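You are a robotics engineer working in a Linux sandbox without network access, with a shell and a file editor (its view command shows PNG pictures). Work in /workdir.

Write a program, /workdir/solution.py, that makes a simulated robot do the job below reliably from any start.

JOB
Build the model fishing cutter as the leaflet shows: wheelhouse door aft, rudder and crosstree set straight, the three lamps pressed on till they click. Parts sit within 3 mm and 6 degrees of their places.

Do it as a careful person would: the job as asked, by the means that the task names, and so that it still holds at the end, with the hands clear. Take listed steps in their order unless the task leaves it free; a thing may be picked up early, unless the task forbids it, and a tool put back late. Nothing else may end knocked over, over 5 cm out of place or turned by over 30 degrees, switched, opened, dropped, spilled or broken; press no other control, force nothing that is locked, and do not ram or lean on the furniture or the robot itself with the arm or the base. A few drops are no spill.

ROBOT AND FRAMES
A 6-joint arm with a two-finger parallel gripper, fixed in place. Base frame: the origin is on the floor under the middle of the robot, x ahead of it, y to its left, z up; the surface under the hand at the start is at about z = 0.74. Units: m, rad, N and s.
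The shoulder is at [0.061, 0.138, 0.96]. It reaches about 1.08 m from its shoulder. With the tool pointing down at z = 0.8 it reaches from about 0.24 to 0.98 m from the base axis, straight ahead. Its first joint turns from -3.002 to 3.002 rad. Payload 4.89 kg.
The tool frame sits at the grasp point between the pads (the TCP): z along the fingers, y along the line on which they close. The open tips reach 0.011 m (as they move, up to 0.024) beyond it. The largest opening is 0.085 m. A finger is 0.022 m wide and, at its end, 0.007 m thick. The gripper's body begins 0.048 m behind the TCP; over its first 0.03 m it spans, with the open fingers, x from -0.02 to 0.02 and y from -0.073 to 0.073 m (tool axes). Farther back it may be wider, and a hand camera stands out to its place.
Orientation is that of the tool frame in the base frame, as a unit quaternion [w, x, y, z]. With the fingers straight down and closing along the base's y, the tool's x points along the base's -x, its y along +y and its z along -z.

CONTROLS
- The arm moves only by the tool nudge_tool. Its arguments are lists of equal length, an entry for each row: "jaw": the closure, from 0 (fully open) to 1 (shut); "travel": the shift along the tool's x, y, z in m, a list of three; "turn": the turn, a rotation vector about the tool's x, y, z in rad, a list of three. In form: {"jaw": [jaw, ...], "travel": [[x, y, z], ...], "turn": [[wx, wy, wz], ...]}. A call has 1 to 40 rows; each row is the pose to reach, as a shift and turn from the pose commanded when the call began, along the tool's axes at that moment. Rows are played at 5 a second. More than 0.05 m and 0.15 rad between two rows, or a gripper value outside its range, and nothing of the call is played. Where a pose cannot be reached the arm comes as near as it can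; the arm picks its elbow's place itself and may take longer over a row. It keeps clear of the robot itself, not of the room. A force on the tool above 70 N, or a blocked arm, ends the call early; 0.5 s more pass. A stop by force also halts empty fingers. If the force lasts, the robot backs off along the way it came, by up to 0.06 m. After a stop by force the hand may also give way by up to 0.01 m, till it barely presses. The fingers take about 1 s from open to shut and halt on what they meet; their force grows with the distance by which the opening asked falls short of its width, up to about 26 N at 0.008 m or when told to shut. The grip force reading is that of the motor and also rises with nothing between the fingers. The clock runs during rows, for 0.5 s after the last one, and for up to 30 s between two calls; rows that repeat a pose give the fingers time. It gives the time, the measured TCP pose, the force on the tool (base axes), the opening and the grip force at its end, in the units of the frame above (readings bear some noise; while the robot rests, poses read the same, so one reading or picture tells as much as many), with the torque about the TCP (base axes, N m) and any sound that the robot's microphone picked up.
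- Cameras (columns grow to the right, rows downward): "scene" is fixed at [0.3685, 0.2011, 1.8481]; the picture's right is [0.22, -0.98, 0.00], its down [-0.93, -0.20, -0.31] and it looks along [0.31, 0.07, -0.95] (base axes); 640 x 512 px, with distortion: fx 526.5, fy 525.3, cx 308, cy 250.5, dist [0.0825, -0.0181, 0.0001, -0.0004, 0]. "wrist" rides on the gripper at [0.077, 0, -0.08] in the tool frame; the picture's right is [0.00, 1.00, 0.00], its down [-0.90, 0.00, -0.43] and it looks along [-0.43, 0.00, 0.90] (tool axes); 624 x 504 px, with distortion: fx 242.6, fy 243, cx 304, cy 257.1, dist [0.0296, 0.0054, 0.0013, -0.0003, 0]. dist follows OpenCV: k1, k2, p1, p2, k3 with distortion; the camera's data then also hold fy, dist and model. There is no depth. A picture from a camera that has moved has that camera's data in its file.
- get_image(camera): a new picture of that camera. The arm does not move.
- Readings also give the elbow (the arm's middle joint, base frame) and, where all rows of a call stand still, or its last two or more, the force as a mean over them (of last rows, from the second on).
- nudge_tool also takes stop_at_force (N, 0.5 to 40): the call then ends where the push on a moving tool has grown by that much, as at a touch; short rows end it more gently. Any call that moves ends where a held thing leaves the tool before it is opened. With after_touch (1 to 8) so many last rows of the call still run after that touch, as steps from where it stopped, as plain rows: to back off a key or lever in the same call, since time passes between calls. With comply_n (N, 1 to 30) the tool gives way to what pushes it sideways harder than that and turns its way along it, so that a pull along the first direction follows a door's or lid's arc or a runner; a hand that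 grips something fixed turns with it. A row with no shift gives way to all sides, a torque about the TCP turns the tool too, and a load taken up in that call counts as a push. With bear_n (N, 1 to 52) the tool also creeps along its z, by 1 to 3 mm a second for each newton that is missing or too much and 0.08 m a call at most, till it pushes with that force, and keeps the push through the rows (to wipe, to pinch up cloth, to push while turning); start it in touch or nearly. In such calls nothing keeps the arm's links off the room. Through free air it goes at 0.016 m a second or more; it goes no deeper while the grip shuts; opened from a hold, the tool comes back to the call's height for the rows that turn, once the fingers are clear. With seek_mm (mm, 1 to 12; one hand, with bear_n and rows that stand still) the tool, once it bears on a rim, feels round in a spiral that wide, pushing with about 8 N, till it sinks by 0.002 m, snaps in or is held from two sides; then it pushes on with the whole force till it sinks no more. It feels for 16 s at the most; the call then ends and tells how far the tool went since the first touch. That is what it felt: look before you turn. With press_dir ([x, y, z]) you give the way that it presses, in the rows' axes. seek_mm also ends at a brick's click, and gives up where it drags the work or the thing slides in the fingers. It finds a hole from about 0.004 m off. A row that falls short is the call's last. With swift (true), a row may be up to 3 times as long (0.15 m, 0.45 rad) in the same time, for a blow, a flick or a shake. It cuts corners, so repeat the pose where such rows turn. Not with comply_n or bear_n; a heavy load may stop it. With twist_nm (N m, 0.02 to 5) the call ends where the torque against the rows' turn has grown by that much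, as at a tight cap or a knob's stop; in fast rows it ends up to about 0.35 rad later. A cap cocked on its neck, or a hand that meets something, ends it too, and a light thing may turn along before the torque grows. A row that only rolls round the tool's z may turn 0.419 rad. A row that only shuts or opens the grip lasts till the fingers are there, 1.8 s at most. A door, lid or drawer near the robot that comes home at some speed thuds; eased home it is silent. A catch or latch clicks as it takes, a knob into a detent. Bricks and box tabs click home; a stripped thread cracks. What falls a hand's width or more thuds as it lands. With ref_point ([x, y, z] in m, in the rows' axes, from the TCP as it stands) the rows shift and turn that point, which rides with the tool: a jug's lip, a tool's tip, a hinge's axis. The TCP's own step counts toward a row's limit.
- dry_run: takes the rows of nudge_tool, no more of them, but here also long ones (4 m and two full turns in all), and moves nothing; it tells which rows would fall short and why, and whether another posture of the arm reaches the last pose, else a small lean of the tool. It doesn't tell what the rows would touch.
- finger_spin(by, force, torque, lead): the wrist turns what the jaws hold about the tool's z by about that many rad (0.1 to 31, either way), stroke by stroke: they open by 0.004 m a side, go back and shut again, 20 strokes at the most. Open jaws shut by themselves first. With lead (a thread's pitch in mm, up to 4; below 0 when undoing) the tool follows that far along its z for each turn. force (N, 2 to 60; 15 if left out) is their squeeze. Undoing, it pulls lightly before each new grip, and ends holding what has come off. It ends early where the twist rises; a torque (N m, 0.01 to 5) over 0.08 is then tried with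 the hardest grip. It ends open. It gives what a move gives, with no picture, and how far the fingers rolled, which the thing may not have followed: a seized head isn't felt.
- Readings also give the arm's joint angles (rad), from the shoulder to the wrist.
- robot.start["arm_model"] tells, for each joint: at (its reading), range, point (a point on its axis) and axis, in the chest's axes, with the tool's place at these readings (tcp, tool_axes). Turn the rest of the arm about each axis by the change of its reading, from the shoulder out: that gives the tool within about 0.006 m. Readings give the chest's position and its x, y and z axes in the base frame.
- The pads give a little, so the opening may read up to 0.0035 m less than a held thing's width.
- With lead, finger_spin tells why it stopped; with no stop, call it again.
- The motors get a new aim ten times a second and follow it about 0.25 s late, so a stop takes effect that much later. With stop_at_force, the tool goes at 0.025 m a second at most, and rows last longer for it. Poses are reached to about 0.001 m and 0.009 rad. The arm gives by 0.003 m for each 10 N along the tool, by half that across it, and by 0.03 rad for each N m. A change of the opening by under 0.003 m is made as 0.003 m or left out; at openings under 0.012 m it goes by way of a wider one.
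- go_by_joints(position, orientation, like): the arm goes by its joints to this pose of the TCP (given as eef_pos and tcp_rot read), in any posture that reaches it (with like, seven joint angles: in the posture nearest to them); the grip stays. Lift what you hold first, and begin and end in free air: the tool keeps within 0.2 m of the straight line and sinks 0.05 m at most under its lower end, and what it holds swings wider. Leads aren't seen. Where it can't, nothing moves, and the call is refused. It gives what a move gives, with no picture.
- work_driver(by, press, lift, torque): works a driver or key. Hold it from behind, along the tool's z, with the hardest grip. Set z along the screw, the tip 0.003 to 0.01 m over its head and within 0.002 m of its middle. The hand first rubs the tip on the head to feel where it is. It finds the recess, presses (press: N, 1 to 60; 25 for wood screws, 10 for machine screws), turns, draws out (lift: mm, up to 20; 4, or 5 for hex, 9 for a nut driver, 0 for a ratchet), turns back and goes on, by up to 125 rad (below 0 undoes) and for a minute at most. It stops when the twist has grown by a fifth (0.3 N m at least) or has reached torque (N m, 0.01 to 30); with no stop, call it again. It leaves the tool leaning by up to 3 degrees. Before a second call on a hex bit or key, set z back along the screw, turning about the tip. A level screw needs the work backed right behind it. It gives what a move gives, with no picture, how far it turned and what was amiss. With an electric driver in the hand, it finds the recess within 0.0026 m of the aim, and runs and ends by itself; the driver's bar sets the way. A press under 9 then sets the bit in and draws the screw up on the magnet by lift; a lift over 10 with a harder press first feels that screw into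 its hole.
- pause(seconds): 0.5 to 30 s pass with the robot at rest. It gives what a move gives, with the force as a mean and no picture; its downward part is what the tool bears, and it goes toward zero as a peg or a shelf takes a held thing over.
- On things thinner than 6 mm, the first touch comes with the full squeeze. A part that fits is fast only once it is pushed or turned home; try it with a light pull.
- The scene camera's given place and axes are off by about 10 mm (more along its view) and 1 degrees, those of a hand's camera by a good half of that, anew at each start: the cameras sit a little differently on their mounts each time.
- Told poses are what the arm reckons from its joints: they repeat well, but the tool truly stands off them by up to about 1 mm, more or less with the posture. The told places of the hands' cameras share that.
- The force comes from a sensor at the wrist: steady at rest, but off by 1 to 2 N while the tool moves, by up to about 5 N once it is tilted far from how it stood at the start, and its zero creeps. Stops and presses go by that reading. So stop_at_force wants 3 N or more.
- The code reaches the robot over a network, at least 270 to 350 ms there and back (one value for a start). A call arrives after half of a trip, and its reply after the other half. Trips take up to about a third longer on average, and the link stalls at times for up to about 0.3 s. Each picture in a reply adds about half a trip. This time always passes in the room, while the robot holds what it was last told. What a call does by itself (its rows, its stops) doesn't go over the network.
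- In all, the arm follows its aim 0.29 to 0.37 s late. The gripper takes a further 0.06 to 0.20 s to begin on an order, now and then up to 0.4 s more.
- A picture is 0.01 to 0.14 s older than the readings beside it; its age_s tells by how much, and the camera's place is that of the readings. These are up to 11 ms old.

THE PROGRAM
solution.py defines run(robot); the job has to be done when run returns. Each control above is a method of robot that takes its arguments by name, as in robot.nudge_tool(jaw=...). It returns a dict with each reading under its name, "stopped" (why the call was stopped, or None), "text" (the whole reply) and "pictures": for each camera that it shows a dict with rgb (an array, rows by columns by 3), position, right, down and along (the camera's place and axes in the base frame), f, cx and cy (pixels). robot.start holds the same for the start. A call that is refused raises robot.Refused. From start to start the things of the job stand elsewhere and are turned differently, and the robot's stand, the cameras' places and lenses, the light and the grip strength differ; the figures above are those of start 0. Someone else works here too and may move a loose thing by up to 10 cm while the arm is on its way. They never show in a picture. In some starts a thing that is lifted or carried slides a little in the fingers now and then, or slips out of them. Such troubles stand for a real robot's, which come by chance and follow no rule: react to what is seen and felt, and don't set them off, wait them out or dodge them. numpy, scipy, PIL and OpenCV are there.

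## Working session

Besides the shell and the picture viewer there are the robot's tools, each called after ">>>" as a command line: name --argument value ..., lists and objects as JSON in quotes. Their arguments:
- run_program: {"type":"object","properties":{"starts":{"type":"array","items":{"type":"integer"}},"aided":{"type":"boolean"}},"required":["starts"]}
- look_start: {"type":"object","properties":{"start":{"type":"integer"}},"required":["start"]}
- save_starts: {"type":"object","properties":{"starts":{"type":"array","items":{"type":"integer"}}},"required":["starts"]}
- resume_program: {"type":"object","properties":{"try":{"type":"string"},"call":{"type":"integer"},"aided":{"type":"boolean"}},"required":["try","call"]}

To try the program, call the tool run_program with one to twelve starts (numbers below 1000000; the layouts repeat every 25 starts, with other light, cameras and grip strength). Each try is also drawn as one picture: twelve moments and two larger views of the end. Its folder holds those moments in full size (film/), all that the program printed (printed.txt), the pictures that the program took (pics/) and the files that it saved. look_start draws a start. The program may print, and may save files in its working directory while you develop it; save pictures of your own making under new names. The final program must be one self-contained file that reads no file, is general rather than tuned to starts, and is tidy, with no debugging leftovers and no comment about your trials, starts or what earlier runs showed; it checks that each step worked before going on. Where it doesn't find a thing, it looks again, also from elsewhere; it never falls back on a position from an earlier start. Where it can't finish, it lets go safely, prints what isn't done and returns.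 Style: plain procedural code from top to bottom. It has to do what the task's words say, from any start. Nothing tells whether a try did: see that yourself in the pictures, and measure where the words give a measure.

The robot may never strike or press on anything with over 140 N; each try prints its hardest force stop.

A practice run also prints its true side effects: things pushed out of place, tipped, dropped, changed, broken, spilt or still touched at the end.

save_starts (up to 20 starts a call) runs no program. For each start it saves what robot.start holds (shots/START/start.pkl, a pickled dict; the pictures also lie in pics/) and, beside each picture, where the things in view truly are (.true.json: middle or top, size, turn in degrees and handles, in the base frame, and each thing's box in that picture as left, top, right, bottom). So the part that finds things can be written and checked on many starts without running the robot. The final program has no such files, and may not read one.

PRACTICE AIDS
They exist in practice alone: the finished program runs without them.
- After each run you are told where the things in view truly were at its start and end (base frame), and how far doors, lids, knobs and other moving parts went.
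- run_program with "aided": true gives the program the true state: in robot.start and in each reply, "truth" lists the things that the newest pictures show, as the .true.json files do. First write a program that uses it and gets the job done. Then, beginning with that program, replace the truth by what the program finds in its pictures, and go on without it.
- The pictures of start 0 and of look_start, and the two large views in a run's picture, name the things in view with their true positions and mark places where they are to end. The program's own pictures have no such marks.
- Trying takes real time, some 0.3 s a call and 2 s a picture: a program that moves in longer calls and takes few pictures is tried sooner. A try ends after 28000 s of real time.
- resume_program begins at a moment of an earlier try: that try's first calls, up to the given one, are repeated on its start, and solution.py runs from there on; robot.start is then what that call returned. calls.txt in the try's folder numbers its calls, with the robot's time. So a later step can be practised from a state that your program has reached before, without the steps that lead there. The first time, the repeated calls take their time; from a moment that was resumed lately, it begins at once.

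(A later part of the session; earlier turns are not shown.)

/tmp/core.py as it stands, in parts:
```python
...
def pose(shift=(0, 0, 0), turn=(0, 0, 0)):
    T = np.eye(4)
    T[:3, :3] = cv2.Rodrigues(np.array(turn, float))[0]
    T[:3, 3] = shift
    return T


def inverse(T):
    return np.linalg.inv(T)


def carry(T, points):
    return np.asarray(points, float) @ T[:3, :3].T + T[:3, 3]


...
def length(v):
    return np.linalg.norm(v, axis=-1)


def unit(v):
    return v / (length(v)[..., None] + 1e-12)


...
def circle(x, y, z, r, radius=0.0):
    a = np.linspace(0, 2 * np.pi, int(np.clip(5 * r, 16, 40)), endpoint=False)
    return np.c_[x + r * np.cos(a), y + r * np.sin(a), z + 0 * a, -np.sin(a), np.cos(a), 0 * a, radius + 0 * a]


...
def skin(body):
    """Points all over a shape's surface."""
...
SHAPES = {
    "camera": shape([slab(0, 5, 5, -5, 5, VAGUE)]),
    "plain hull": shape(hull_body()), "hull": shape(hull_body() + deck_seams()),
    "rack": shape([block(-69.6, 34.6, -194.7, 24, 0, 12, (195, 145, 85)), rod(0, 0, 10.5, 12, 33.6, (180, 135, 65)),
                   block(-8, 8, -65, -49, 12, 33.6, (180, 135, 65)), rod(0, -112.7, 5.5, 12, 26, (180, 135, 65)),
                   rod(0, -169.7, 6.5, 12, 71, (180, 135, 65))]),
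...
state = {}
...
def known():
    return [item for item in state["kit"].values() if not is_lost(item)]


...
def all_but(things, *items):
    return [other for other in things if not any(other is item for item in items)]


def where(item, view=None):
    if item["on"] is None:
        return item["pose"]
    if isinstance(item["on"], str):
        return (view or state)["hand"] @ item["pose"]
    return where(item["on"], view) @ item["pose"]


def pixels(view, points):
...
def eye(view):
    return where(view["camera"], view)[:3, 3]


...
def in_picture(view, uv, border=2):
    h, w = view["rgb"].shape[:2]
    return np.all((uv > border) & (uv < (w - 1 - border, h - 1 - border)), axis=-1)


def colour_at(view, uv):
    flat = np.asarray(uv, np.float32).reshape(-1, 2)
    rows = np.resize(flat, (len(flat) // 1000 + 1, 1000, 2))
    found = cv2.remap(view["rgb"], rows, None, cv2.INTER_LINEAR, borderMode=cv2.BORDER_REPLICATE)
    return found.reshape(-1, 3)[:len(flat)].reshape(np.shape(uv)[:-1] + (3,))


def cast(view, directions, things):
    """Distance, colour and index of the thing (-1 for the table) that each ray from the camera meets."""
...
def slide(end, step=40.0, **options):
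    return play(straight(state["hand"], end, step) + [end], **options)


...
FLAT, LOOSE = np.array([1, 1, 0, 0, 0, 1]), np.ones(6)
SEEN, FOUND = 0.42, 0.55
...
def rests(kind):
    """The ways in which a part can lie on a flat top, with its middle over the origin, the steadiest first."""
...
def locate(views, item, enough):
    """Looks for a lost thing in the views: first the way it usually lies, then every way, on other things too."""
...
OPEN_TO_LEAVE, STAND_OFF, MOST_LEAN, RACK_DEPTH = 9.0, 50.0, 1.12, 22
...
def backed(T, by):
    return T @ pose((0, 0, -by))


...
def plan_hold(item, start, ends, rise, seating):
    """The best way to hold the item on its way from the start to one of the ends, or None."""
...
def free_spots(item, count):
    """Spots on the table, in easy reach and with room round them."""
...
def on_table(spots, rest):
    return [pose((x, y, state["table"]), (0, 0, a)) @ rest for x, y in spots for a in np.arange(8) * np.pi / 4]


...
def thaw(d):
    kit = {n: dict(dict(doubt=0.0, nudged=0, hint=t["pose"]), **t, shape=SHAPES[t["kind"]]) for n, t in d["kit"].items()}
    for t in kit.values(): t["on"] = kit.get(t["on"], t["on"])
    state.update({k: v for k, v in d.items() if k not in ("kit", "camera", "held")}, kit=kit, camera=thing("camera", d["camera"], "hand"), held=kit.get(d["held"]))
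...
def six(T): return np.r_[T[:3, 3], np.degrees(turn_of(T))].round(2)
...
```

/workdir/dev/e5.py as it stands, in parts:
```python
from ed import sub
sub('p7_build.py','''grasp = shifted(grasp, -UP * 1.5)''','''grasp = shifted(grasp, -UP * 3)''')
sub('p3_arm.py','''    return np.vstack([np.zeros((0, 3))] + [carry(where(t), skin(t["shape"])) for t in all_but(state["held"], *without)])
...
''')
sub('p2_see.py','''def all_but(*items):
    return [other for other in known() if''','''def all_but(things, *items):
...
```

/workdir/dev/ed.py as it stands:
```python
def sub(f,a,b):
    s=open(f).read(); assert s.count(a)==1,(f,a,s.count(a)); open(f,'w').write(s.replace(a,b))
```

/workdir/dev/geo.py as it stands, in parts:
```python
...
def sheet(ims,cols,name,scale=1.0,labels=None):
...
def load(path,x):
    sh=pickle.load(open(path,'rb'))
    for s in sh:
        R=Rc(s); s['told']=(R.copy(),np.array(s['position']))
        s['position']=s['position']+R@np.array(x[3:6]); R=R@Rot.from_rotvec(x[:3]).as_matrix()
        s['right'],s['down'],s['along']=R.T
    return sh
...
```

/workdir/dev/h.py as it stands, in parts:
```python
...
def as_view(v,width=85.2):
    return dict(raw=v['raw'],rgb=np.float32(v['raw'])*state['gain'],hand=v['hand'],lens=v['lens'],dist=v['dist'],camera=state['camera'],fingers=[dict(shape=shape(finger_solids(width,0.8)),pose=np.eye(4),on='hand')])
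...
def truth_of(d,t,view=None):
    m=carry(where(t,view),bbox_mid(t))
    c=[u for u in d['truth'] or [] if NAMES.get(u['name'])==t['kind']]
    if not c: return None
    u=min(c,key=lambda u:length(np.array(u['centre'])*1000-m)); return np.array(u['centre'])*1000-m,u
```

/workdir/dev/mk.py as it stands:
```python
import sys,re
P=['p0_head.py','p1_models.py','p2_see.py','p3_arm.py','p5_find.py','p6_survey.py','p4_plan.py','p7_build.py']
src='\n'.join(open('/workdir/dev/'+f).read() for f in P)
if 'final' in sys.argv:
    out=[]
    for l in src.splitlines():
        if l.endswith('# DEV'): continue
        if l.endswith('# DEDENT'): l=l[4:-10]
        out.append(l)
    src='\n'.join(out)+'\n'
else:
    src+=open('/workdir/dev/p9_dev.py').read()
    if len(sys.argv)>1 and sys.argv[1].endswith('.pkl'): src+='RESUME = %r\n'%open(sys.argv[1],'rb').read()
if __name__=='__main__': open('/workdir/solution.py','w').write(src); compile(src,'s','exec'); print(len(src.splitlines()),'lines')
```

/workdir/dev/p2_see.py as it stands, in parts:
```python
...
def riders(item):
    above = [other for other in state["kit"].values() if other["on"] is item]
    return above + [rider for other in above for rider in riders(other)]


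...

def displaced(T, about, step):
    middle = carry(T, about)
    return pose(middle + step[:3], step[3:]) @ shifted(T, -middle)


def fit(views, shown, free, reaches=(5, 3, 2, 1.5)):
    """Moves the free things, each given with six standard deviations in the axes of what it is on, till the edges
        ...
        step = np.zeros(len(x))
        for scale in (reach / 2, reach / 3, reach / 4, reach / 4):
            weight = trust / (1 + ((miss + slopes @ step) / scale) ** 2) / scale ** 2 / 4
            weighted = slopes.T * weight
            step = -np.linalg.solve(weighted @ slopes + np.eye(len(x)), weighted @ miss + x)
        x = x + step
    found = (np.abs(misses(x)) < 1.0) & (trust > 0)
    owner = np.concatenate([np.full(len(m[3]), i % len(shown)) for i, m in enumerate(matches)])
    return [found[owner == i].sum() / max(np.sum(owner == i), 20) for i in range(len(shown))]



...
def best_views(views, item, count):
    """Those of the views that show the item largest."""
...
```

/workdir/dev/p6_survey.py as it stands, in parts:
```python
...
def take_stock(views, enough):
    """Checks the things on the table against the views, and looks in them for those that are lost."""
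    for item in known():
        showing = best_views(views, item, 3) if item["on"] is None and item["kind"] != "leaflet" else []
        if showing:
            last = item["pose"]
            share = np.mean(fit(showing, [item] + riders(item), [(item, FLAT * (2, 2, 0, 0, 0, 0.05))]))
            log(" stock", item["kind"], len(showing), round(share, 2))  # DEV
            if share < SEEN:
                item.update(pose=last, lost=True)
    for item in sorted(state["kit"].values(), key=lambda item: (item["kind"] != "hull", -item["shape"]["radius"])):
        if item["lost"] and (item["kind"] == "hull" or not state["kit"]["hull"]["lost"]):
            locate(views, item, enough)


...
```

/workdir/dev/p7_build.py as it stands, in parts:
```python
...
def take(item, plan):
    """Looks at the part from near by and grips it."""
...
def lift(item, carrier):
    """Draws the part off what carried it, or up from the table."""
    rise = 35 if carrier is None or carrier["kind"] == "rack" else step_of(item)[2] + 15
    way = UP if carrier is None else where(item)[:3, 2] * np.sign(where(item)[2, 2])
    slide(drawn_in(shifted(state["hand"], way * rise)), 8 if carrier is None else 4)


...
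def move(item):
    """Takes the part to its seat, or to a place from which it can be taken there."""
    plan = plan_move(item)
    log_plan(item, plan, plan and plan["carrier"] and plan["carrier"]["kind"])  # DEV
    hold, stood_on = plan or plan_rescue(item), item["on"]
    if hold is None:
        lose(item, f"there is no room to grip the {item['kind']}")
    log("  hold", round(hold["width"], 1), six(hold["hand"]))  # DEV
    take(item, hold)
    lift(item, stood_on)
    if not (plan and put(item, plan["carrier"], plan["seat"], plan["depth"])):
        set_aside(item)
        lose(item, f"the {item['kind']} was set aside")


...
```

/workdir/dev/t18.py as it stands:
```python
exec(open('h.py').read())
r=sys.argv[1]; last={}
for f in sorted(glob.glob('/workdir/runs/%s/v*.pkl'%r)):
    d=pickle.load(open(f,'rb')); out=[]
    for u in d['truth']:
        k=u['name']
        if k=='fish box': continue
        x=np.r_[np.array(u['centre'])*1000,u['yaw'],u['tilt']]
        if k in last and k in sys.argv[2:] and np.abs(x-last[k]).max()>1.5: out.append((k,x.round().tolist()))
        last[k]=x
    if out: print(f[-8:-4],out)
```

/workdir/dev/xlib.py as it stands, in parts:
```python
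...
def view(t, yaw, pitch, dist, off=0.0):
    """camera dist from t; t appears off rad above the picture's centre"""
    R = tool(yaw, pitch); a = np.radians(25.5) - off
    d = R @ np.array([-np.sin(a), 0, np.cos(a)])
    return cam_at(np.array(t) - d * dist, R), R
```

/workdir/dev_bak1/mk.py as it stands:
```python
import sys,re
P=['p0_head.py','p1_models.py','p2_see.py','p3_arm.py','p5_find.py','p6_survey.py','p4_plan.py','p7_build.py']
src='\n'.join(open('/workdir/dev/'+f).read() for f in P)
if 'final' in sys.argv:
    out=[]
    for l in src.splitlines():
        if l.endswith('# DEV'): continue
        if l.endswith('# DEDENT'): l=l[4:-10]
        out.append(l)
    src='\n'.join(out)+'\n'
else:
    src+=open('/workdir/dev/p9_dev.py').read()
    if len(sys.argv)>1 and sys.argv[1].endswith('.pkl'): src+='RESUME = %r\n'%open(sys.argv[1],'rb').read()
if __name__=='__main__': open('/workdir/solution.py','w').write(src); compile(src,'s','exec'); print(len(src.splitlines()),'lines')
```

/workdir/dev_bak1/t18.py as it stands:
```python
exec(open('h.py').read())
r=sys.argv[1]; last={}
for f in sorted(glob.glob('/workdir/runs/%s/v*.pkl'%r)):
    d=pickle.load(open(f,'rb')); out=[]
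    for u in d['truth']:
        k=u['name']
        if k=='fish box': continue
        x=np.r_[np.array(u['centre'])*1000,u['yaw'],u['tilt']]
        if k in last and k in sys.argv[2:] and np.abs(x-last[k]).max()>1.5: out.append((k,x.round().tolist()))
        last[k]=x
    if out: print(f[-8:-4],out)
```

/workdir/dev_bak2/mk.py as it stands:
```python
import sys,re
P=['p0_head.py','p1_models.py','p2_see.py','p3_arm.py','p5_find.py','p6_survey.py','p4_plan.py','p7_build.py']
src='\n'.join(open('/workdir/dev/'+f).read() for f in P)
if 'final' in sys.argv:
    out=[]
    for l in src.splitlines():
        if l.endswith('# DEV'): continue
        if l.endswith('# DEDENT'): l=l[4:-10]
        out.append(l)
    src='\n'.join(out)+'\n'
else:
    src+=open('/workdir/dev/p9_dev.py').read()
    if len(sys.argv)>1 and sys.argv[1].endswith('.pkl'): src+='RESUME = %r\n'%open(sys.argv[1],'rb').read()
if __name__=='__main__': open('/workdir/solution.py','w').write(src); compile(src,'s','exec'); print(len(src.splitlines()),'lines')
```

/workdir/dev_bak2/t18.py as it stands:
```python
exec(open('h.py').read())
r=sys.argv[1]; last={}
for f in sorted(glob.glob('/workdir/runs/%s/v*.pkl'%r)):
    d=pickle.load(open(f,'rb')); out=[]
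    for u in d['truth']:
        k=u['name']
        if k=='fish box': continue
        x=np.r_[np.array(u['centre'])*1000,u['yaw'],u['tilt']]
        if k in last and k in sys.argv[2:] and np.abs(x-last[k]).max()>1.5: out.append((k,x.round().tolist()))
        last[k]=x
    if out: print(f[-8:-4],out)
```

```bash
cd /workdir/dev; cat > t42.py <<'E'
exec(open('h.py').read())
d=pickle.load(open('/workdir/runs/024_start52/s0229.pkl','rb')); thaw(d['state']); item=state['kit'][d['name']]
print(d['name'],six(where(item)),item['lost'],state['table'])
for n,t in state['kit'].items():
    print(n,t['lost'],t['fell'],six(where(t))[:3], KDTree(carry(where(t),skin(t['shape']))).query(carry(where(item),skin(item['shape'])))[0].min().round())
for k in range(3):
    spots=free_spots(item,2); print(spots,[bool(plan_hold(item,where(item),on_table(spots,r),20,False)) for r in rests(item['kind'])])
E
python t42.py
```

```text
yellow lamp [ 479.62 -451.88  747.36   47.88   76.97   20.56] False 740.3041663365073
hull False False [ 478.17 -640.72  740.9 ] 104.0
leaflet False False [  303.33 -1046.18   740.3 ] 440.0
rack False False [ 719.36 -589.58  740.41] 120.0
casing False True [ 408.46 -598.05  822.69] 148.0
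rudder False False [ 658.46 -431.18  811.41] 159.0
wheelhouse False False [ 391.46 -588.39  842.39] 161.0
funnel False False [ 318.99 -688.81  740.3 ] 270.0
roof False False [ 390.73 -588.04  882.9 ] 183.0
green lamp False False [ 382.85 -602.79  892.48] 219.0
red lamp False False [ 499.5  -459.37  747.36] 0.0
hatch False False [ 132.75 -974.47  740.3 ] 590.0
box False False [ 249.41 -904.56  740.3 ] 483.0
capstan False False [ 463.24 -855.68  740.3 ] 380.0
upper box False False [ 266.96 -483.06  740.3 ] 191.0
lifebuoy False False [ 495.47 -299.62  740.3 ] 130.0
mizzen mast False False [ 345.71 -561.56  823.65] 179.0
main mast False False [ 559.16 -689.1   822.98] 238.0
flag False True [ 344.38 -556.52  941.2 ] 248.0
crosstree False False [ 559.77 -689.79  927.75] 271.0
yellow lamp False False [ 479.62 -451.88  747.36] 0.0
[[ 670.6981 -248.8497]
 [ 640.6981 -278.8497]] [False, False, False]
[[ 700.6981 -248.8497]
 [ 670.6981 -188.8497]] [False, False, False]
[[ 670.6981 -248.8497]
 [ 640.6981 -248.8497]] [False, False, False]
```

```bash
cd /workdir/runs; grep -E "(locate|stock|   +) ?(red|yellow|green) lamp" 024_start52/log.txt | cut -c1-130 | head -90; cd ../dev; python t18.py 024_start52 "red side lamp" "masthead lamp"
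```

```text
  22   62        green lamp 0.66 0.76 [ 347.79 -437.26  747.36   96.69  -68.37 -116.71]
  22   62        green lamp 0.41 0.69 [ 348.5  -435.2   747.36   98.55  -59.59 -111.83]
  22   62        green lamp 0.45 0.73 [ 347.22 -438.36  747.36   95.59  -72.7  -119.  ]
  22   62        green lamp 0.49 0.48 [ 479.69 -452.4   747.36   45.91   78.35   22.94]
  22   62        green lamp 0.31 0.25 [ 484.71 -459.38  747.36   -0.07   98.     69.34]
  22   62        green lamp 0.4 0.58 [ 499.97 -458.56  747.36   97.86  -63.11 -113.82]
  22   62        green lamp 0.29 0.23 [ 483.72 -447.7   747.36   62.65   64.62    1.39]
  22   62  locate green lamp 0.76 [ 347.79 -437.26  747.36   96.69  -68.37 -116.71]
  22   62        red lamp 0.44 0.7 [ 541.37 -324.01  747.36   47.81   77.02   20.66]
  22   62        red lamp 0.34 0.71 [ 541.07 -325.12  747.36   44.48   79.31   24.63]
  22   62        red lamp 0.37 0.7 [ 542.12 -321.66  747.36   53.36   72.83   13.77]
  22   62        red lamp 0.47 0.56 [ 479.83 -452.32  747.36   46.33   78.06   22.44]
  22   62        red lamp 0.31 0.26 [ 485.71 -459.39  747.36    9.38   95.58   60.95]
  22   62        red lamp 0.35 0.81 [ 499.98 -458.46  747.36   98.56  -59.53 -111.79]
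  22   62        red lamp 0.35 0.42 [ 482.62 -448.5   747.36   58.4    68.59    7.2 ]
  22   62  locate red lamp 0.81 [ 499.98 -458.46  747.36   98.56  -59.53 -111.79]
  22   62        yellow lamp 0.51 0.8 [ 479.62 -452.    747.36   47.4    77.31   21.15]
  22   62        yellow lamp 0.22 0.42 [ 478.81 -457.94  747.36   30.89   87.16   39.79]
  22   62        yellow lamp 0.39 0.81 [ 479.94 -451.67  747.36   48.61   76.45   19.68]
  22   62  locate yellow lamp 0.8 [ 479.62 -452.    747.36   47.4    77.31   21.15]
  35  139  stock green lamp 1 0.82
 159  554  stock red lamp 3 0.76
 159  554  stock yellow lamp 3 0.83
 177  640  stock red lamp 3 0.76
 177  640  stock yellow lamp 3 0.84
 252  903  stock red lamp 3 0.0
 267  957        red lamp 0.85 0.85 [ 541.32 -323.72  747.36   48.51   76.51   19.8 ]
 267  957        red lamp 0.49 0.61 [ 540.97 -327.45  747.36   37.88   83.4    32.19]
 267  957        red lamp 0.58 0.69 [ 542.02 -321.36  747.36   54.4    71.99   12.44]
 267  957  locate red lamp 0.85 [ 541.32 -323.72  747.36   48.51   76.51   19.8 ]
 267  957        yellow lamp 0.8 0.43 [ 645.64 -255.37  747.42   68.7   -61.09 -142.56]
 267  957        yellow lamp 0.77 0.45 [ 646.7  -256.35  744.46  -43.59  -36.03   18.21]
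 267  957        yellow lamp 1.01 0.88 [ 632.12 -241.68  746.45   90.77    8.79   59.53]
 267  957        yellow lamp 0.97 0.87 [ 632.09 -241.68  746.51   -4.48   95.55  -78.08]
 267  957        yellow lamp 0.8 0.42 [ 645.65 -255.57  747.37   53.17  -73.51 -126.91]
 267  957        yellow lamp 0.78 0.51 [ 646.09 -256.89  748.13  -66.45  -53.24    5.66]
 267  957        yellow lamp 1.05 0.87 [ 632.01 -241.82  746.41   85.86   22.91   45.76]
 267  957        yellow lamp 0.98 0.87 [ 632.1  -241.63  746.56  -13.19   97.22  -85.86]
 267  957        yellow lamp 0.77 0.5 [ 646.12 -256.81  748.2   -82.41   86.24  131.01]
 267  957        yellow lamp 0.77 0.57 [ 646.64 -257.36  748.65  -73.3   -59.35    5.43]
 267  957        yellow lamp 1.06 0.87 [ 632.08 -241.68  746.53   84.13   27.51   39.92]
 267  957        yellow lamp 0.97 0.87 [ 632.18 -241.59  746.53   -4.91   95.84  -79.01]
 267  957        yellow lamp 0.82 0.46 [ 646.85 -256.03  743.25   52.03  -49.96 -150.11]
 267  957        yellow lamp 0.77 0.48 [ 645.76 -256.69  748.17  -70.94  -40.82   18.47]
 267  957        yellow lamp 1.02 0.87 [ 632.2  -241.61  746.47   89.63   11.96   55.63]
 267  957        yellow lamp 0.97 0.88 [ 632.04 -241.78  746.45   -2.58   94.94  -75.89]
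 267  957        yellow lamp 0.81 0.45 [ 646.71 -256.36  743.53   44.94  -55.37 -145.6 ]
 267  957        yellow lamp 0.77 0.56 [ 646.64 -257.31  748.56  -78.72  -52.29   14.73]
 267  957        yellow lamp 1.01 0.86 [ 632.1  -241.69  746.48   91.88    4.73   63.54]
 267  957        yellow lamp 0.97 0.88 [ 632.09 -241.68  746.52   -5.23   95.88  -78.74]
 267  957        yellow lamp 0.8 0.41 [ 647.55 -258.54  744.6    61.2   -73.79 -145.99]
 267  957        yellow lamp 0.78 0.51 [ 646.1  -256.87  748.09  -65.64  -53.89    3.84]
 267  957        yellow lamp 1.01 0.87 [ 632.1  -241.65  746.6    92.73    3.33   64.65]
 267  957        yellow lamp 0.98 0.88 [ 632.18 -241.57  746.54  -14.18   97.5   -87.07]
 267  957        yellow lamp 1.02 0.88 [ 631.75 -241.54  747.36   64.44   62.83   -1.13]
 267  957        yellow lamp 0.83 0.63 [ 629.43 -244.53  747.36   57.16   69.67    8.85]
 267  957        yellow lamp 0.76 0.54 [ 646.33 -256.99  747.36  -85.41   91.67  125.21]
 267  957        yellow lamp 0.85 0.79 [ 632.91 -240.61  747.36   67.44   59.66   -5.5 ]
 267  957        yellow lamp 0.7 0.54 [ 641.36 -252.69  740.3     0.      0.    -45.81]
 267  957        yellow lamp 0.71 0.49 [ 641.43 -252.75  740.3     0.      0.     32.52]
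 267  957        yellow lamp 0.69 0.52 [ 641.36 -252.69  740.3     0.      0.    154.89]
 267  957        yellow lamp 0.7 0.51 [ 641.34 -252.8   740.3    -0.     -0.   -124.84]
 267  957  locate yellow lamp 0.88 [ 631.75 -241.54  747.36   64.44   62.83   -1.13]
```

```bash
cd /workdir/dev; cat > t43.py <<'E'
exec(open('h.py').read())
GL=np.array([(x,y,z) for x,y in ((0,0),(3,0),(-3,0),(0,3),(0,-3)) for z in (14,17,20)])
def tint(view,item):
    pts=carry(where(item,view),GL); uv=pixels(view,pts)
    own=(cast(view,unit(pts-eye(view)),[item]+all_but(known(),item)+view['fingers'])[2]==0)&in_picture(view,uv)
    r,g,b=colour_at(view,uv[own]).T
    return (r-g)/(r+g+1)
for run in sorted(glob.glob('/workdir/runs/01[24]_*')+glob.glob('/workdir/runs/02[134]_*')):
    R={k:[] for k in ('red lamp','yellow lamp','green lamp')}
    for f in sorted(glob.glob(run+'/v*.pkl'))[11::2]:
        d=pickle.load(open(f,'rb'))
        if not d['truth']: continue
        thaw(d['state']); v=as_view(d['view'],state['width'])
        for k in R:
            t=state['kit'][k]
            if t['lost']: continue
            tr=truth_of(d,t,v)
            if tr is None or length(tr[0])>3: continue
            h=tint(v,t)
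            if len(h)>4: R[k].append(np.median(h))
    print(run[14:],*[(k[:3],len(R[k]),np.percentile(R[k],[0,5,50,95,100]).round(2).tolist()) for k in R if R[k]],flush=True)
E
python t43.py 2>&1 | tail -30
```

```text
012_start0 ('red', 11, [0.46, 0.48, 0.69, 0.75, 0.75]) ('gre', 3, [-0.91, -0.87, -0.51, 0.0, 0.06])
012_start1 ('red', 18, [0.26, 0.38, 0.65, 0.74, 0.81]) ('gre', 2, [-0.67, -0.67, -0.64, -0.61, -0.61])
012_start10 ('red', 19, [0.44, 0.54, 0.63, 0.72, 0.72]) ('gre', 5, [-0.9, -0.87, -0.59, -0.5, -0.49])
012_start3 ('red', 19, [0.14, 0.53, 0.63, 0.71, 0.72])
012_start5 ('red', 14, [0.57, 0.59, 0.69, 0.77, 0.82])
012_start8 ('red', 24, [0.12, 0.18, 0.57, 0.73, 0.86])
014_start27 ('red', 20, [0.37, 0.37, 0.53, 0.72, 0.74]) ('gre', 1, [-0.96, -0.96, -0.96, -0.96, -0.96])
014_start29 ('red', 13, [0.43, 0.47, 0.55, 0.71, 0.73])
014_start31 ('red', 24, [0.43, 0.47, 0.61, 0.72, 0.74])
014_start32 ('red', 17, [0.53, 0.57, 0.66, 0.73, 0.73])
014_start34 ('red', 23, [0.17, 0.2, 0.58, 0.66, 0.73])
014_start36 ('red', 15, [0.39, 0.43, 0.55, 0.72, 0.79]) ('gre', 3, [-0.81, -0.79, -0.6, -0.54, -0.53])
021_start52 ('red', 26, [0.15, 0.36, 0.61, 0.74, 0.75])
021_start54 ('red', 16, [0.24, 0.26, 0.61, 0.74, 0.85])
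021_start56 ('red', 21, [0.41, 0.48, 0.64, 0.74, 0.84]) ('gre', 3, [-0.91, -0.9, -0.88, -0.85, -0.84])
021_start57 ('red', 13, [0.65, 0.67, 0.71, 0.73, 0.74])
023_start27
023_start33 ('red', 4, [0.1, 0.11, 0.23, 0.33, 0.33])
023_start56 ('red', 17, [0.52, 0.53, 0.6, 0.73, 0.74]) ('gre', 2, [-0.76, -0.72, -0.35, 0.03, 0.07])
023_start61 ('red', 1, [0.66, 0.66, 0.66, 0.66, 0.66])
024_start50 ('red', 26, [0.38, 0.38, 0.53, 0.69, 0.69])
024_start52
024_start55 ('red', 22, [0.23, 0.48, 0.61, 0.72, 0.74])
024_start60 ('red', 12, [0.16, 0.29, 0.58, 0.7, 0.7]) ('gre', 5, [-0.89, -0.82, -0.54, -0.48, -0.48])
```

```bash
cd /workdir/dev; cat > t43.py <<'E'
exec(open('h.py').read())
GL=np.array([(x,y,z) for x,y in ((0,0),(3,0),(-3,0),(0,3),(0,-3)) for z in (14,17,20)])
def tint(view,item):
    pts=carry(where(item,view),GL); uv=pixels(view,pts); D=unit(pts-eye(view))
    depth,_,owner=cast(view,D,[item]+all_but(known(),item)+view['fingers'])
    own=(owner==0)&in_picture(view,uv)&(carry(inverse(where(item,view)),eye(view)+D*depth[:,None])[:,2]>12)
    r,g,b=colour_at(view,uv[own]).T
    return (r-g)/(r+g+1)
ims=[]
for run in sorted(glob.glob('/workdir/runs/01[24]_*')+glob.glob('/workdir/runs/02[134]_*')):
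    R={k:[] for k in ('red lamp','yellow lamp','green lamp')}
    for f in sorted(glob.glob(run+'/v*.pkl'))[11::2]:
        d=pickle.load(open(f,'rb'))
        thaw(d['state']); v=as_view(d['view'],state['width'])
        for k in R:
            t=state['kit'][k]
            if t['lost']: continue
            h=tint(v,t)
            if len(h)>4 and length(where(t,v)[:3,3]-eye(v))<400:
                m=np.median(h); R[k].append(m)
                if (k[0]=='r' and m<0.33) or (k[0]=='g' and m>-0.3) or (k[0]=='y' and not -0.12<m<0.2):
                    c=pixels(v,carry(where(t,v),(0,0,17))).astype(int); P=np.pad(v['raw'],((25,25),(25,25),(0,0)))
                    im=cv2.resize(P[c[1]:c[1]+50,c[0]:c[0]+50],(150,150)); cv2.circle(im,(75,75),3,(255,0,255),1); cv2.putText(im,'%s %.2f'%(k[:3],m),(2,14),0,0.5,(0,0,255),1); ims.append(im)
    print(run[14:],*[(k[:3],len(R[k]),np.percentile(R[k],[0,10,50,90,100]).round(2).tolist()) for k in R if R[k]],flush=True)
print(len(ims)); sheet(ims[:50],10,'a.png')
E
python t43.py 2>&1 | tail -30
```

```text
012_start0 ('red', 9, [0.5, 0.53, 0.69, 0.74, 0.74]) ('yel', 37, [0.05, 0.05, 0.06, 0.07, 0.07]) ('gre', 7, [-0.95, -0.94, -0.89, -0.55, -0.53])
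012_start1 ('red', 17, [0.41, 0.43, 0.65, 0.72, 0.81]) ('yel', 10, [0.05, 0.06, 0.06, 0.07, 0.07]) ('gre', 16, [-0.94, -0.93, -0.68, -0.55, -0.51])
012_start10 ('red', 18, [0.55, 0.58, 0.63, 0.72, 0.72]) ('yel', 19, [0.03, 0.04, 0.05, 0.05, 0.06]) ('gre', 18, [-0.95, -0.86, -0.57, -0.53, -0.49])
012_start3 ('red', 24, [0.58, 0.59, 0.65, 0.72, 0.74]) ('yel', 30, [-0.13, 0.05, 0.06, 0.07, 0.07]) ('gre', 26, [-0.96, -0.89, -0.63, -0.47, -0.45])
012_start5 ('red', 19, [0.2, 0.56, 0.66, 0.74, 0.82]) ('yel', 15, [0.05, 0.05, 0.06, 0.06, 0.07]) ('gre', 20, [-0.89, -0.81, -0.65, -0.57, -0.45])
012_start8 ('red', 21, [0.38, 0.49, 0.57, 0.72, 0.86]) ('yel', 54, [0.02, 0.05, 0.06, 0.07, 0.08]) ('gre', 28, [-0.87, -0.86, -0.72, -0.62, -0.31])
014_start27 ('red', 17, [0.37, 0.4, 0.5, 0.59, 0.74]) ('yel', 25, [-0.01, 0.02, 0.04, 0.06, 0.06]) ('gre', 18, [-0.96, -0.89, -0.47, -0.36, -0.3])
014_start29 ('red', 13, [0.43, 0.5, 0.56, 0.72, 0.76]) ('yel', 7, [0.05, 0.05, 0.06, 0.06, 0.06]) ('gre', 14, [-0.9, -0.77, -0.57, -0.46, -0.45])
014_start31 ('red', 24, [0.47, 0.55, 0.63, 0.72, 0.74]) ('yel', 16, [0.04, 0.05, 0.05, 0.06, 0.06]) ('gre', 24, [-0.96, -0.87, -0.62, -0.52, -0.43])
014_start32 ('red', 15, [0.53, 0.58, 0.64, 0.71, 0.73]) ('yel', 16, [0.03, 0.03, 0.05, 0.05, 0.06]) ('gre', 15, [-0.95, -0.83, -0.59, -0.4, -0.36])
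014_start34 ('red', 21, [0.35, 0.54, 0.6, 0.65, 0.73]) ('yel', 20, [-0.0, 0.04, 0.05, 0.06, 0.06]) ('gre', 28, [-0.95, -0.86, -0.62, -0.49, -0.43])
014_start36 ('red', 11, [0.39, 0.45, 0.55, 0.69, 0.79]) ('yel', 21, [-0.03, -0.03, 0.0, 0.03, 0.05]) ('gre', 14, [-0.92, -0.79, -0.56, -0.43, -0.41])
021_start52 ('red', 21, [0.4, 0.47, 0.61, 0.72, 0.74]) ('yel', 38, [0.05, 0.05, 0.06, 0.07, 0.07]) ('gre', 28, [-0.93, -0.89, -0.55, -0.41, -0.32])
021_start54 ('red', 12, [0.39, 0.42, 0.62, 0.71, 0.85]) ('yel', 9, [0.04, 0.05, 0.05, 0.06, 0.06]) ('gre', 16, [-0.93, -0.91, -0.7, -0.58, -0.41])
021_start56 ('red', 22, [0.48, 0.51, 0.66, 0.74, 0.84]) ('yel', 12, [0.04, 0.05, 0.06, 0.06, 0.06]) ('gre', 24, [-0.93, -0.87, -0.66, -0.5, -0.47])
021_start57 ('red', 10, [0.69, 0.7, 0.71, 0.73, 0.74]) ('yel', 9, [0.04, 0.04, 0.05, 0.06, 0.06]) ('gre', 19, [-0.88, -0.85, -0.72, -0.37, -0.33])
023_start27 ('red', 5, [0.07, 0.07, 0.09, 0.12, 0.13]) ('yel', 5, [0.03, 0.03, 0.04, 0.04, 0.05]) ('gre', 2, [-0.85, -0.83, -0.75, -0.67, -0.65])
023_start33 ('red', 1, [0.41, 0.41, 0.41, 0.41, 0.41]) ('yel', 2, [-0.04, -0.03, -0.0, 0.03, 0.03]) ('gre', 1, [-0.47, -0.47, -0.47, -0.47, -0.47])
023_start56 ('red', 4, [0.58, 0.59, 0.65, 0.74, 0.75]) ('yel', 6, [0.05, 0.05, 0.06, 0.06, 0.06]) ('gre', 14, [-0.76, -0.62, -0.51, -0.46, -0.44])
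023_start61 ('yel', 1, [0.06, 0.06, 0.06, 0.06, 0.06]) ('gre', 11, [-0.86, -0.85, -0.74, -0.57, -0.49])
024_start50 ('red', 23, [0.37, 0.41, 0.52, 0.68, 0.69]) ('yel', 10, [0.03, 0.03, 0.04, 0.05, 0.05]) ('gre', 17, [-0.98, -0.93, -0.86, -0.8, -0.76])
024_start52 ('red', 12, [-0.14, 0.11, 0.11, 0.13, 0.13]) ('yel', 16, [0.05, 0.05, 0.06, 0.06, 0.07]) ('gre', 10, [-0.94, -0.7, -0.59, -0.41, -0.4])
024_start55 ('red', 2, [0.73, 0.73, 0.73, 0.74, 0.74]) ('yel', 5, [0.05, 0.05, 0.05, 0.06, 0.06]) ('gre', 33, [-0.91, -0.8, -0.53, -0.49, -0.44])
024_start60 ('red', 10, [0.39, 0.44, 0.6, 0.7, 0.7]) ('yel', 8, [0.03, 0.04, 0.05, 0.05, 0.06]) ('gre', 9, [-0.96, -0.9, -0.57, -0.51, -0.48])
19
```

```bash
cd /workdir/dev; cat > t44.py <<'E'
exec(open('h.py').read())
GL=np.array([(x,y,z) for x,y in ((0,0),(3,0),(-3,0),(0,3),(0,-3)) for z in (2,5,8,14,17,20)])
def hue(rgb): return np.digitize((rgb[:,0]-rgb[:,1])/(rgb[:,0]+rgb[:,1]+1),(-0.22,0.27))
def agree(view,item):
    pts=carry(where(item,view),GL); uv=pixels(view,pts); D=unit(pts-eye(view))
    depth,col,owner=cast(view,D,[item]+all_but(known(),item)+view['fingers'])
    own=(owner==0)&in_picture(view,uv)
    return hue(colour_at(view,uv[own]))==hue(col[own])
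FLIP=pose((0,0,22),(np.pi,0,0))
A={}
for run in sorted(glob.glob('/workdir/runs/01[24]_*')+glob.glob('/workdir/runs/02[134]_*')):
    for f in sorted(glob.glob(run+'/v*.pkl'))[11::3]:
        d=pickle.load(open(f,'rb'))
        thaw(d['state']); v=as_view(d['view'],state['width'])
        for k in ('red lamp','yellow lamp','green lamp'):
            t=state['kit'][k]
            if t['lost'] or (k=='red lamp' and run[-11:] in('023_start27','024_start52')) or length(where(t,v)[:3,3]-eye(v))>400: continue
            h=agree(v,t)
            if len(h)>8:
                A.setdefault((k,'true'),[]).append(h.mean())
                for o in ('red lamp','yellow lamp','green lamp'):
                    if o!=k:
                        for nm,F in (('same',np.eye(4)),('flip',FLIP)):
                            P=t['pose']; t.update(shape=SHAPES[o],pose=P@F); h=agree(v,t); t.update(shape=SHAPES[k],pose=P)
                            if len(h)>8: A.setdefault((k,o,nm),[]).append(h.mean())
for k,v in A.items(): print(k,len(v),np.percentile(v,[0,2,10,50,90,98,100]).round(2))
E
python t44.py 2>&1 | tail -30
```

```text
('red lamp', 'true') 229 [0.7  0.83 0.9  1.   1.   1.   1.  ]
('red lamp', 'yellow lamp', 'same') 229 [0.   0.   0.   0.2  0.57 0.81 1.  ]
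('red lamp', 'yellow lamp', 'flip') 229 [0.13 0.17 0.23 0.33 0.67 0.8  1.  ]
('red lamp', 'green lamp', 'same') 229 [0.   0.   0.   0.17 0.54 0.81 1.  ]
('red lamp', 'green lamp', 'flip') 229 [0.   0.   0.   0.1  0.37 0.67 0.73]
('yellow lamp', 'true') 270 [0.83 0.9  1.   1.   1.   1.   1.  ]
('yellow lamp', 'red lamp', 'same') 270 [0.   0.   0.   0.31 0.53 0.7  1.  ]
('yellow lamp', 'red lamp', 'flip') 267 [0.   0.19 0.37 0.5  0.77 0.85 1.  ]
('yellow lamp', 'green lamp', 'same') 270 [0.   0.   0.   0.31 0.53 0.7  1.  ]
('yellow lamp', 'green lamp', 'flip') 267 [0.   0.17 0.37 0.5  0.77 0.85 1.  ]
('green lamp', 'true') 282 [0.7  0.83 0.9  0.97 1.   1.   1.  ]
('green lamp', 'red lamp', 'same') 282 [0.   0.   0.   0.14 0.5  0.7  1.  ]
('green lamp', 'red lamp', 'flip') 282 [0.   0.   0.   0.   0.   0.07 0.13]
('green lamp', 'yellow lamp', 'same') 282 [0.   0.   0.   0.17 0.5  0.78 1.  ]
('green lamp', 'yellow lamp', 'flip') 282 [0.   0.   0.   0.17 0.53 0.85 1.  ]
```

```bash
cd /workdir/dev; cat > t45.py <<'E'
exec(open('h.py').read())
for run in sorted(glob.glob('/workdir/runs/0[12]*_*')):
    ss=sorted(glob.glob(run+'/s*.pkl')); vs=sorted(glob.glob(run+'/v*.pkl'))
    if not ss or not vs or int(os.path.basename(vs[0])[1:5])>10: continue
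    try: thaw(pickle.load(open(ss[0],'rb'))['state'])
    except Exception as e: print(run,e); continue
    n=int(os.path.basename(ss[0])[1:5]); T=[]
    for f in vs:
        if int(os.path.basename(f)[1:5])<=n: T+=pickle.load(open(f,'rb'))['truth'] or []
    if not T: continue
    bad=[]
    for k,t in state['kit'].items():
        r=truth_of(dict(truth=T),t)
        if r and length(r[0][:2])>6 and k!='hull': bad.append((k,r[0].round()))
    print(run[14:],bad)
E
python t45.py
```

```text
010_start0 []
010_start11 []
010_start3 []
012_start0 []
012_start1 []
012_start10 []
012_start3 []
012_start5 []
012_start8 []
014_start27 []
014_start29 []
014_start31 []
014_start32 []
014_start34 []
014_start36 []
019_start50 []
019_start51 []
019_start53 []
019_start55 []
019_start58 []
019_start60 []
021_start52 []
021_start54 []
021_start56 []
021_start57 []
023_start27 [('red lamp', array([ 63., 126.,   1.]))]
023_start33 []
023_start56 []
023_start61 []
024_start50 []
024_start52 [('red lamp', array([ 63., 128.,  -0.]))]
024_start55 []
024_start60 []
```

```bash
cd /workdir/dev; cat > e6.py <<'E'
from ed import sub
sub('p2_see.py','''def displaced(''','''def right_colours(views, lamp):
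    """The three lamps have the same edges. This tells whether glass and foot show the colours that this lamp has."""
    core, pairs = list(itertools.product((-2, 0, 2), (-2, 0, 2), (3, 6, 15, 18))), []
    for view in views:
        points = carry(where(lamp, view), core)
        _, wanted, owner = cast(view, unit(points - eye(view)), [lamp] + all_but(known(), lamp) + view["fingers"])
        uv = pixels(view, points)
        pairs.append(np.stack([wanted, colour_at(view, uv)])[:, (owner == 0) & in_picture(view, uv)])
    red, green, _ = np.moveaxis(np.hstack(pairs), -1, 0)
    wanted, seen = np.digitize((red - green) / (red + green + 1), (-0.22, 0.27))
    return all(np.mean(seen[wanted == hue] == hue) > 0.6 for hue in range(3) if np.sum(wanted == hue) > 8)


def displaced(''')
sub('p2_see.py','''    return [found[owner == i].sum() / max(np.sum(owner == i), 20) for i in range(len(shown))]

''','''    return [found[owner == i].sum() / max(np.sum(owner == i), 20) * ("lamp" not in item["kind"] or right_colours(views, item))
            for i, item in enumerate(shown)]
''')
sub('p6_survey.py','''            share = np.mean(fit(showing, [item] + riders(item), [(item, FLAT * (2, 2, 0, 0, 0, 0.05))]))
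''','''            shares = fit(showing, [item] + riders(item), [(item, FLAT * (2, 2, 0, 0, 0, 0.05))])
            share = max(shares[0], np.mean(shares))
''')
sub('p7_build.py','''    take(item, hold)
    lift(item, stood_on)
''','''    take(item, hold)
    if plan:
        lift(item, stood_on)
    else:
        slide(backed(state["hand"], STAND_OFF), 6)
''')
E
python e6.py; cat > t44.py <<'E'
exec(open('h.py').read())
FLIP=pose((0,0,22),(np.pi,0,0))
A={}
for run in sorted(glob.glob('/workdir/runs/01[24]_*')+glob.glob('/workdir/runs/02[134]_*')):
    for f in sorted(glob.glob(run+'/v*.pkl'))[11::2]:
        d=pickle.load(open(f,'rb'))
        thaw(d['state']); v=as_view(d['view'],state['width'])
        for k in ('red lamp','yellow lamp','green lamp'):
            t=state['kit'][k]
            if t['lost'] or (k=='red lamp' and run[-11:] in('023_start27','024_start52')) or not best_views([v],t,1): continue
            dist=length(where(t,v)[:3,3]-eye(v)); z='near' if dist<200 else 'mid' if dist<400 else 'far'
            r=right_colours([v],t); A.setdefault((z,k,'true'),[]).append(r)
            if not r and z!='far': print(f[14:],k,t['on'] if isinstance(t['on'],str) else bool(t['on']),round(dist))
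            for o in ('red lamp','yellow lamp','green lamp'):
                if o!=k and t['on'] is None:
                    for nm,F in (('same',np.eye(4)),('flip',FLIP)):
                        P=t['pose']; t.update(shape=SHAPES[o],pose=P@F); A.setdefault((z,'false',nm),[]).append(right_colours([v],t)); t.update(shape=SHAPES[k],pose=P)
for k,v in sorted(A.items()): print(k,len(v),np.mean(v).round(3))
E
python t44.py 2>&1 | tail -40
```

```text
012_start0/v0158.pkl yellow lamp False 359
012_start1/v0106.pkl green lamp False 170
012_start3/v0141.pkl red lamp False 210
012_start5/v0052.pkl red lamp False 348
012_start5/v0065.pkl red lamp False 354
012_start8/v0157.pkl red lamp False 353
012_start8/v0157.pkl green lamp False 349
014_start27/v0165.pkl yellow lamp False 296
014_start27/v0381.pkl red lamp True 322
014_start31/v0036.pkl yellow lamp False 376
014_start31/v0047.pkl green lamp False 309
021_start52/v0291.pkl yellow lamp False 289
021_start56/v0048.pkl green lamp False 316
023_start56/v0065.pkl green lamp False 314
023_start61/v0255.pkl green lamp False 351
('far', 'false', 'flip') 568 0.081
('far', 'false', 'same') 568 0.093
('far', 'green lamp', 'true') 39 0.949
('far', 'red lamp', 'true') 72 0.917
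('far', 'yellow lamp', 'true') 175 1.0
('mid', 'false', 'flip') 758 0.111
('mid', 'false', 'same') 758 0.116
('mid', 'green lamp', 'true') 310 0.984
('mid', 'red lamp', 'true') 251 0.98
('mid', 'yellow lamp', 'true') 218 0.982
('near', 'false', 'flip') 328 0.098
('near', 'false', 'same') 328 0.027
('near', 'green lamp', 'true') 118 0.992
('near', 'red lamp', 'true') 88 1.0
('near', 'yellow lamp', 'true') 182 1.0
```

```bash
cd /workdir/dev; cat > t46.py <<'E'
exec(open('h.py').read())
def log(*a): pass
for run in sys.argv[1:]:
    run='/workdir/runs/'+run
    ss=sorted(glob.glob(run+'/s0*.pkl')); n=int(os.path.basename(ss[0])[1:5]); vs=[f for f in sorted(glob.glob(run+'/v*.pkl')) if int(os.path.basename(f)[1:5])<=n][:11]
    D=[pickle.load(open(f,'rb')) for f in vs]; T=sum([d['truth'] or [] for d in D],[])
    for rep in range(2):
        thaw(pickle.load(open(ss[0],'rb'))['state']); views=[as_view(d['view']) for d in D]
        L=[state['kit'][k] for k in ('green lamp','red lamp','yellow lamp')]; old=[where(t)[:2,3] for t in L]
        for t in L: t['lost']=True
        for t in L: locate(views,t,FOUND)
        print(run[14:],[(t['lost'],round(length(where(t)[:2,3]-o)),(lambda r:r and round(length(r[0])))(truth_of(dict(truth=T),t))) for t,o in zip(L,old)],flush=True)
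E
(python t46.py 024_start52 023_start27 023_start33 024_start55 014_start27 014_start29 014_start31 > /tmp/a.txt 2>&1 &); python t46.py 014_start32 014_start34 014_start36 024_start50 024_start60 023_start61 019_start51 019_start53; sleep 3; cat /tmp/a.txt
```

```text
014_start32 [(np.False_, 0, None), (np.False_, 0, 3), (np.False_, 0, None)]
014_start32 [(np.False_, 0, None), (np.False_, 0, 3), (np.False_, 0, None)]
014_start34 [(np.False_, 0, None), (np.False_, 0, 3), (np.False_, 0, None)]
014_start34 [(np.False_, 0, None), (np.False_, 0, 3), (np.False_, 0, None)]
014_start36 [(np.False_, 0, 1), (np.False_, 0, 1), (np.False_, 0, None)]
014_start36 [(np.False_, 0, 1), (np.False_, 0, 1), (np.False_, 0, None)]
024_start50 [(np.False_, 0, None), (np.False_, 0, 2), (np.False_, 0, None)]
024_start50 [(np.False_, 0, None), (np.False_, 0, 2), (np.False_, 0, None)]
024_start60 [(np.False_, 1, 1), (np.False_, 0, 1), (np.False_, 0, None)]
024_start60 [(np.False_, 1, 1), (np.False_, 0, 1), (np.False_, 0, None)]
023_start61 [(np.False_, 0, None), (np.False_, 0, 2), (np.False_, 0, None)]
023_start61 [(np.False_, 0, None), (np.False_, 0, 2), (np.False_, 0, None)]
019_start51 [(np.False_, 0, 1), (np.False_, 0, 2), (np.False_, 0, None)]
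019_start51 [(np.False_, 0, 1), (np.False_, 0, 2), (np.False_, 0, None)]
019_start53 [(np.False_, 0, None), (np.False_, 1, 1), (np.False_, 0, None)]
019_start53 [(np.False_, 0, None), (np.False_, 0, 1), (np.False_, 0, None)]
024_start52 [(np.False_, 0, None), (np.False_, 141, 1), (np.False_, 0, None)]
024_start52 [(np.False_, 0, None), (np.False_, 141, 1), (np.False_, 0, None)]
023_start27 [(np.False_, 0, 2), (np.False_, 141, 1), (np.False_, 0, None)]
023_start27 [(np.False_, 0, 2), (np.False_, 141, 1), (np.False_, 0, None)]
023_start33 [(np.False_, 0, None), (np.False_, 0, 2), (np.False_, 0, None)]
023_start33 [(np.False_, 0, None), (np.False_, 0, 2), (np.False_, 0, None)]
024_start55 [(np.False_, 0, None), (np.False_, 0, 2), (np.False_, 0, None)]
024_start55 [(np.False_, 1, None), (np.False_, 0, 2), (np.False_, 0, None)]
014_start27 [(np.False_, 0, 2), (np.False_, 0, 1), (np.False_, 0, None)]
014_start27 [(np.False_, 0, 2), (np.False_, 0, 1), (np.False_, 0, None)]
014_start29 [(np.False_, 0, None), (np.False_, 1, 1), (np.False_, 0, None)]
014_start29 [(np.False_, 0, None), (np.False_, 1, 2), (np.False_, 0, None)]
014_start31 [(np.False_, 1, None), (np.False_, 0, 2), (np.False_, 0, None)]
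014_start31 [(np.False_, 3, None), (np.False_, 0, 2), (np.False_, 0, None)]
```

```bash
cd /workdir/dev && python mk.py final && wc /workdir/solution.py && grep -n "DEV\|DEDENT\|debug\|start [0-9]\|trial" /workdir/solution.py; python -m pyflakes /workdir/solution.py 2>&1 | head
```

```text
1694 lines
 1694 10857 82163 /workdir/solution.py
python3.13: No module named pyflakes
```

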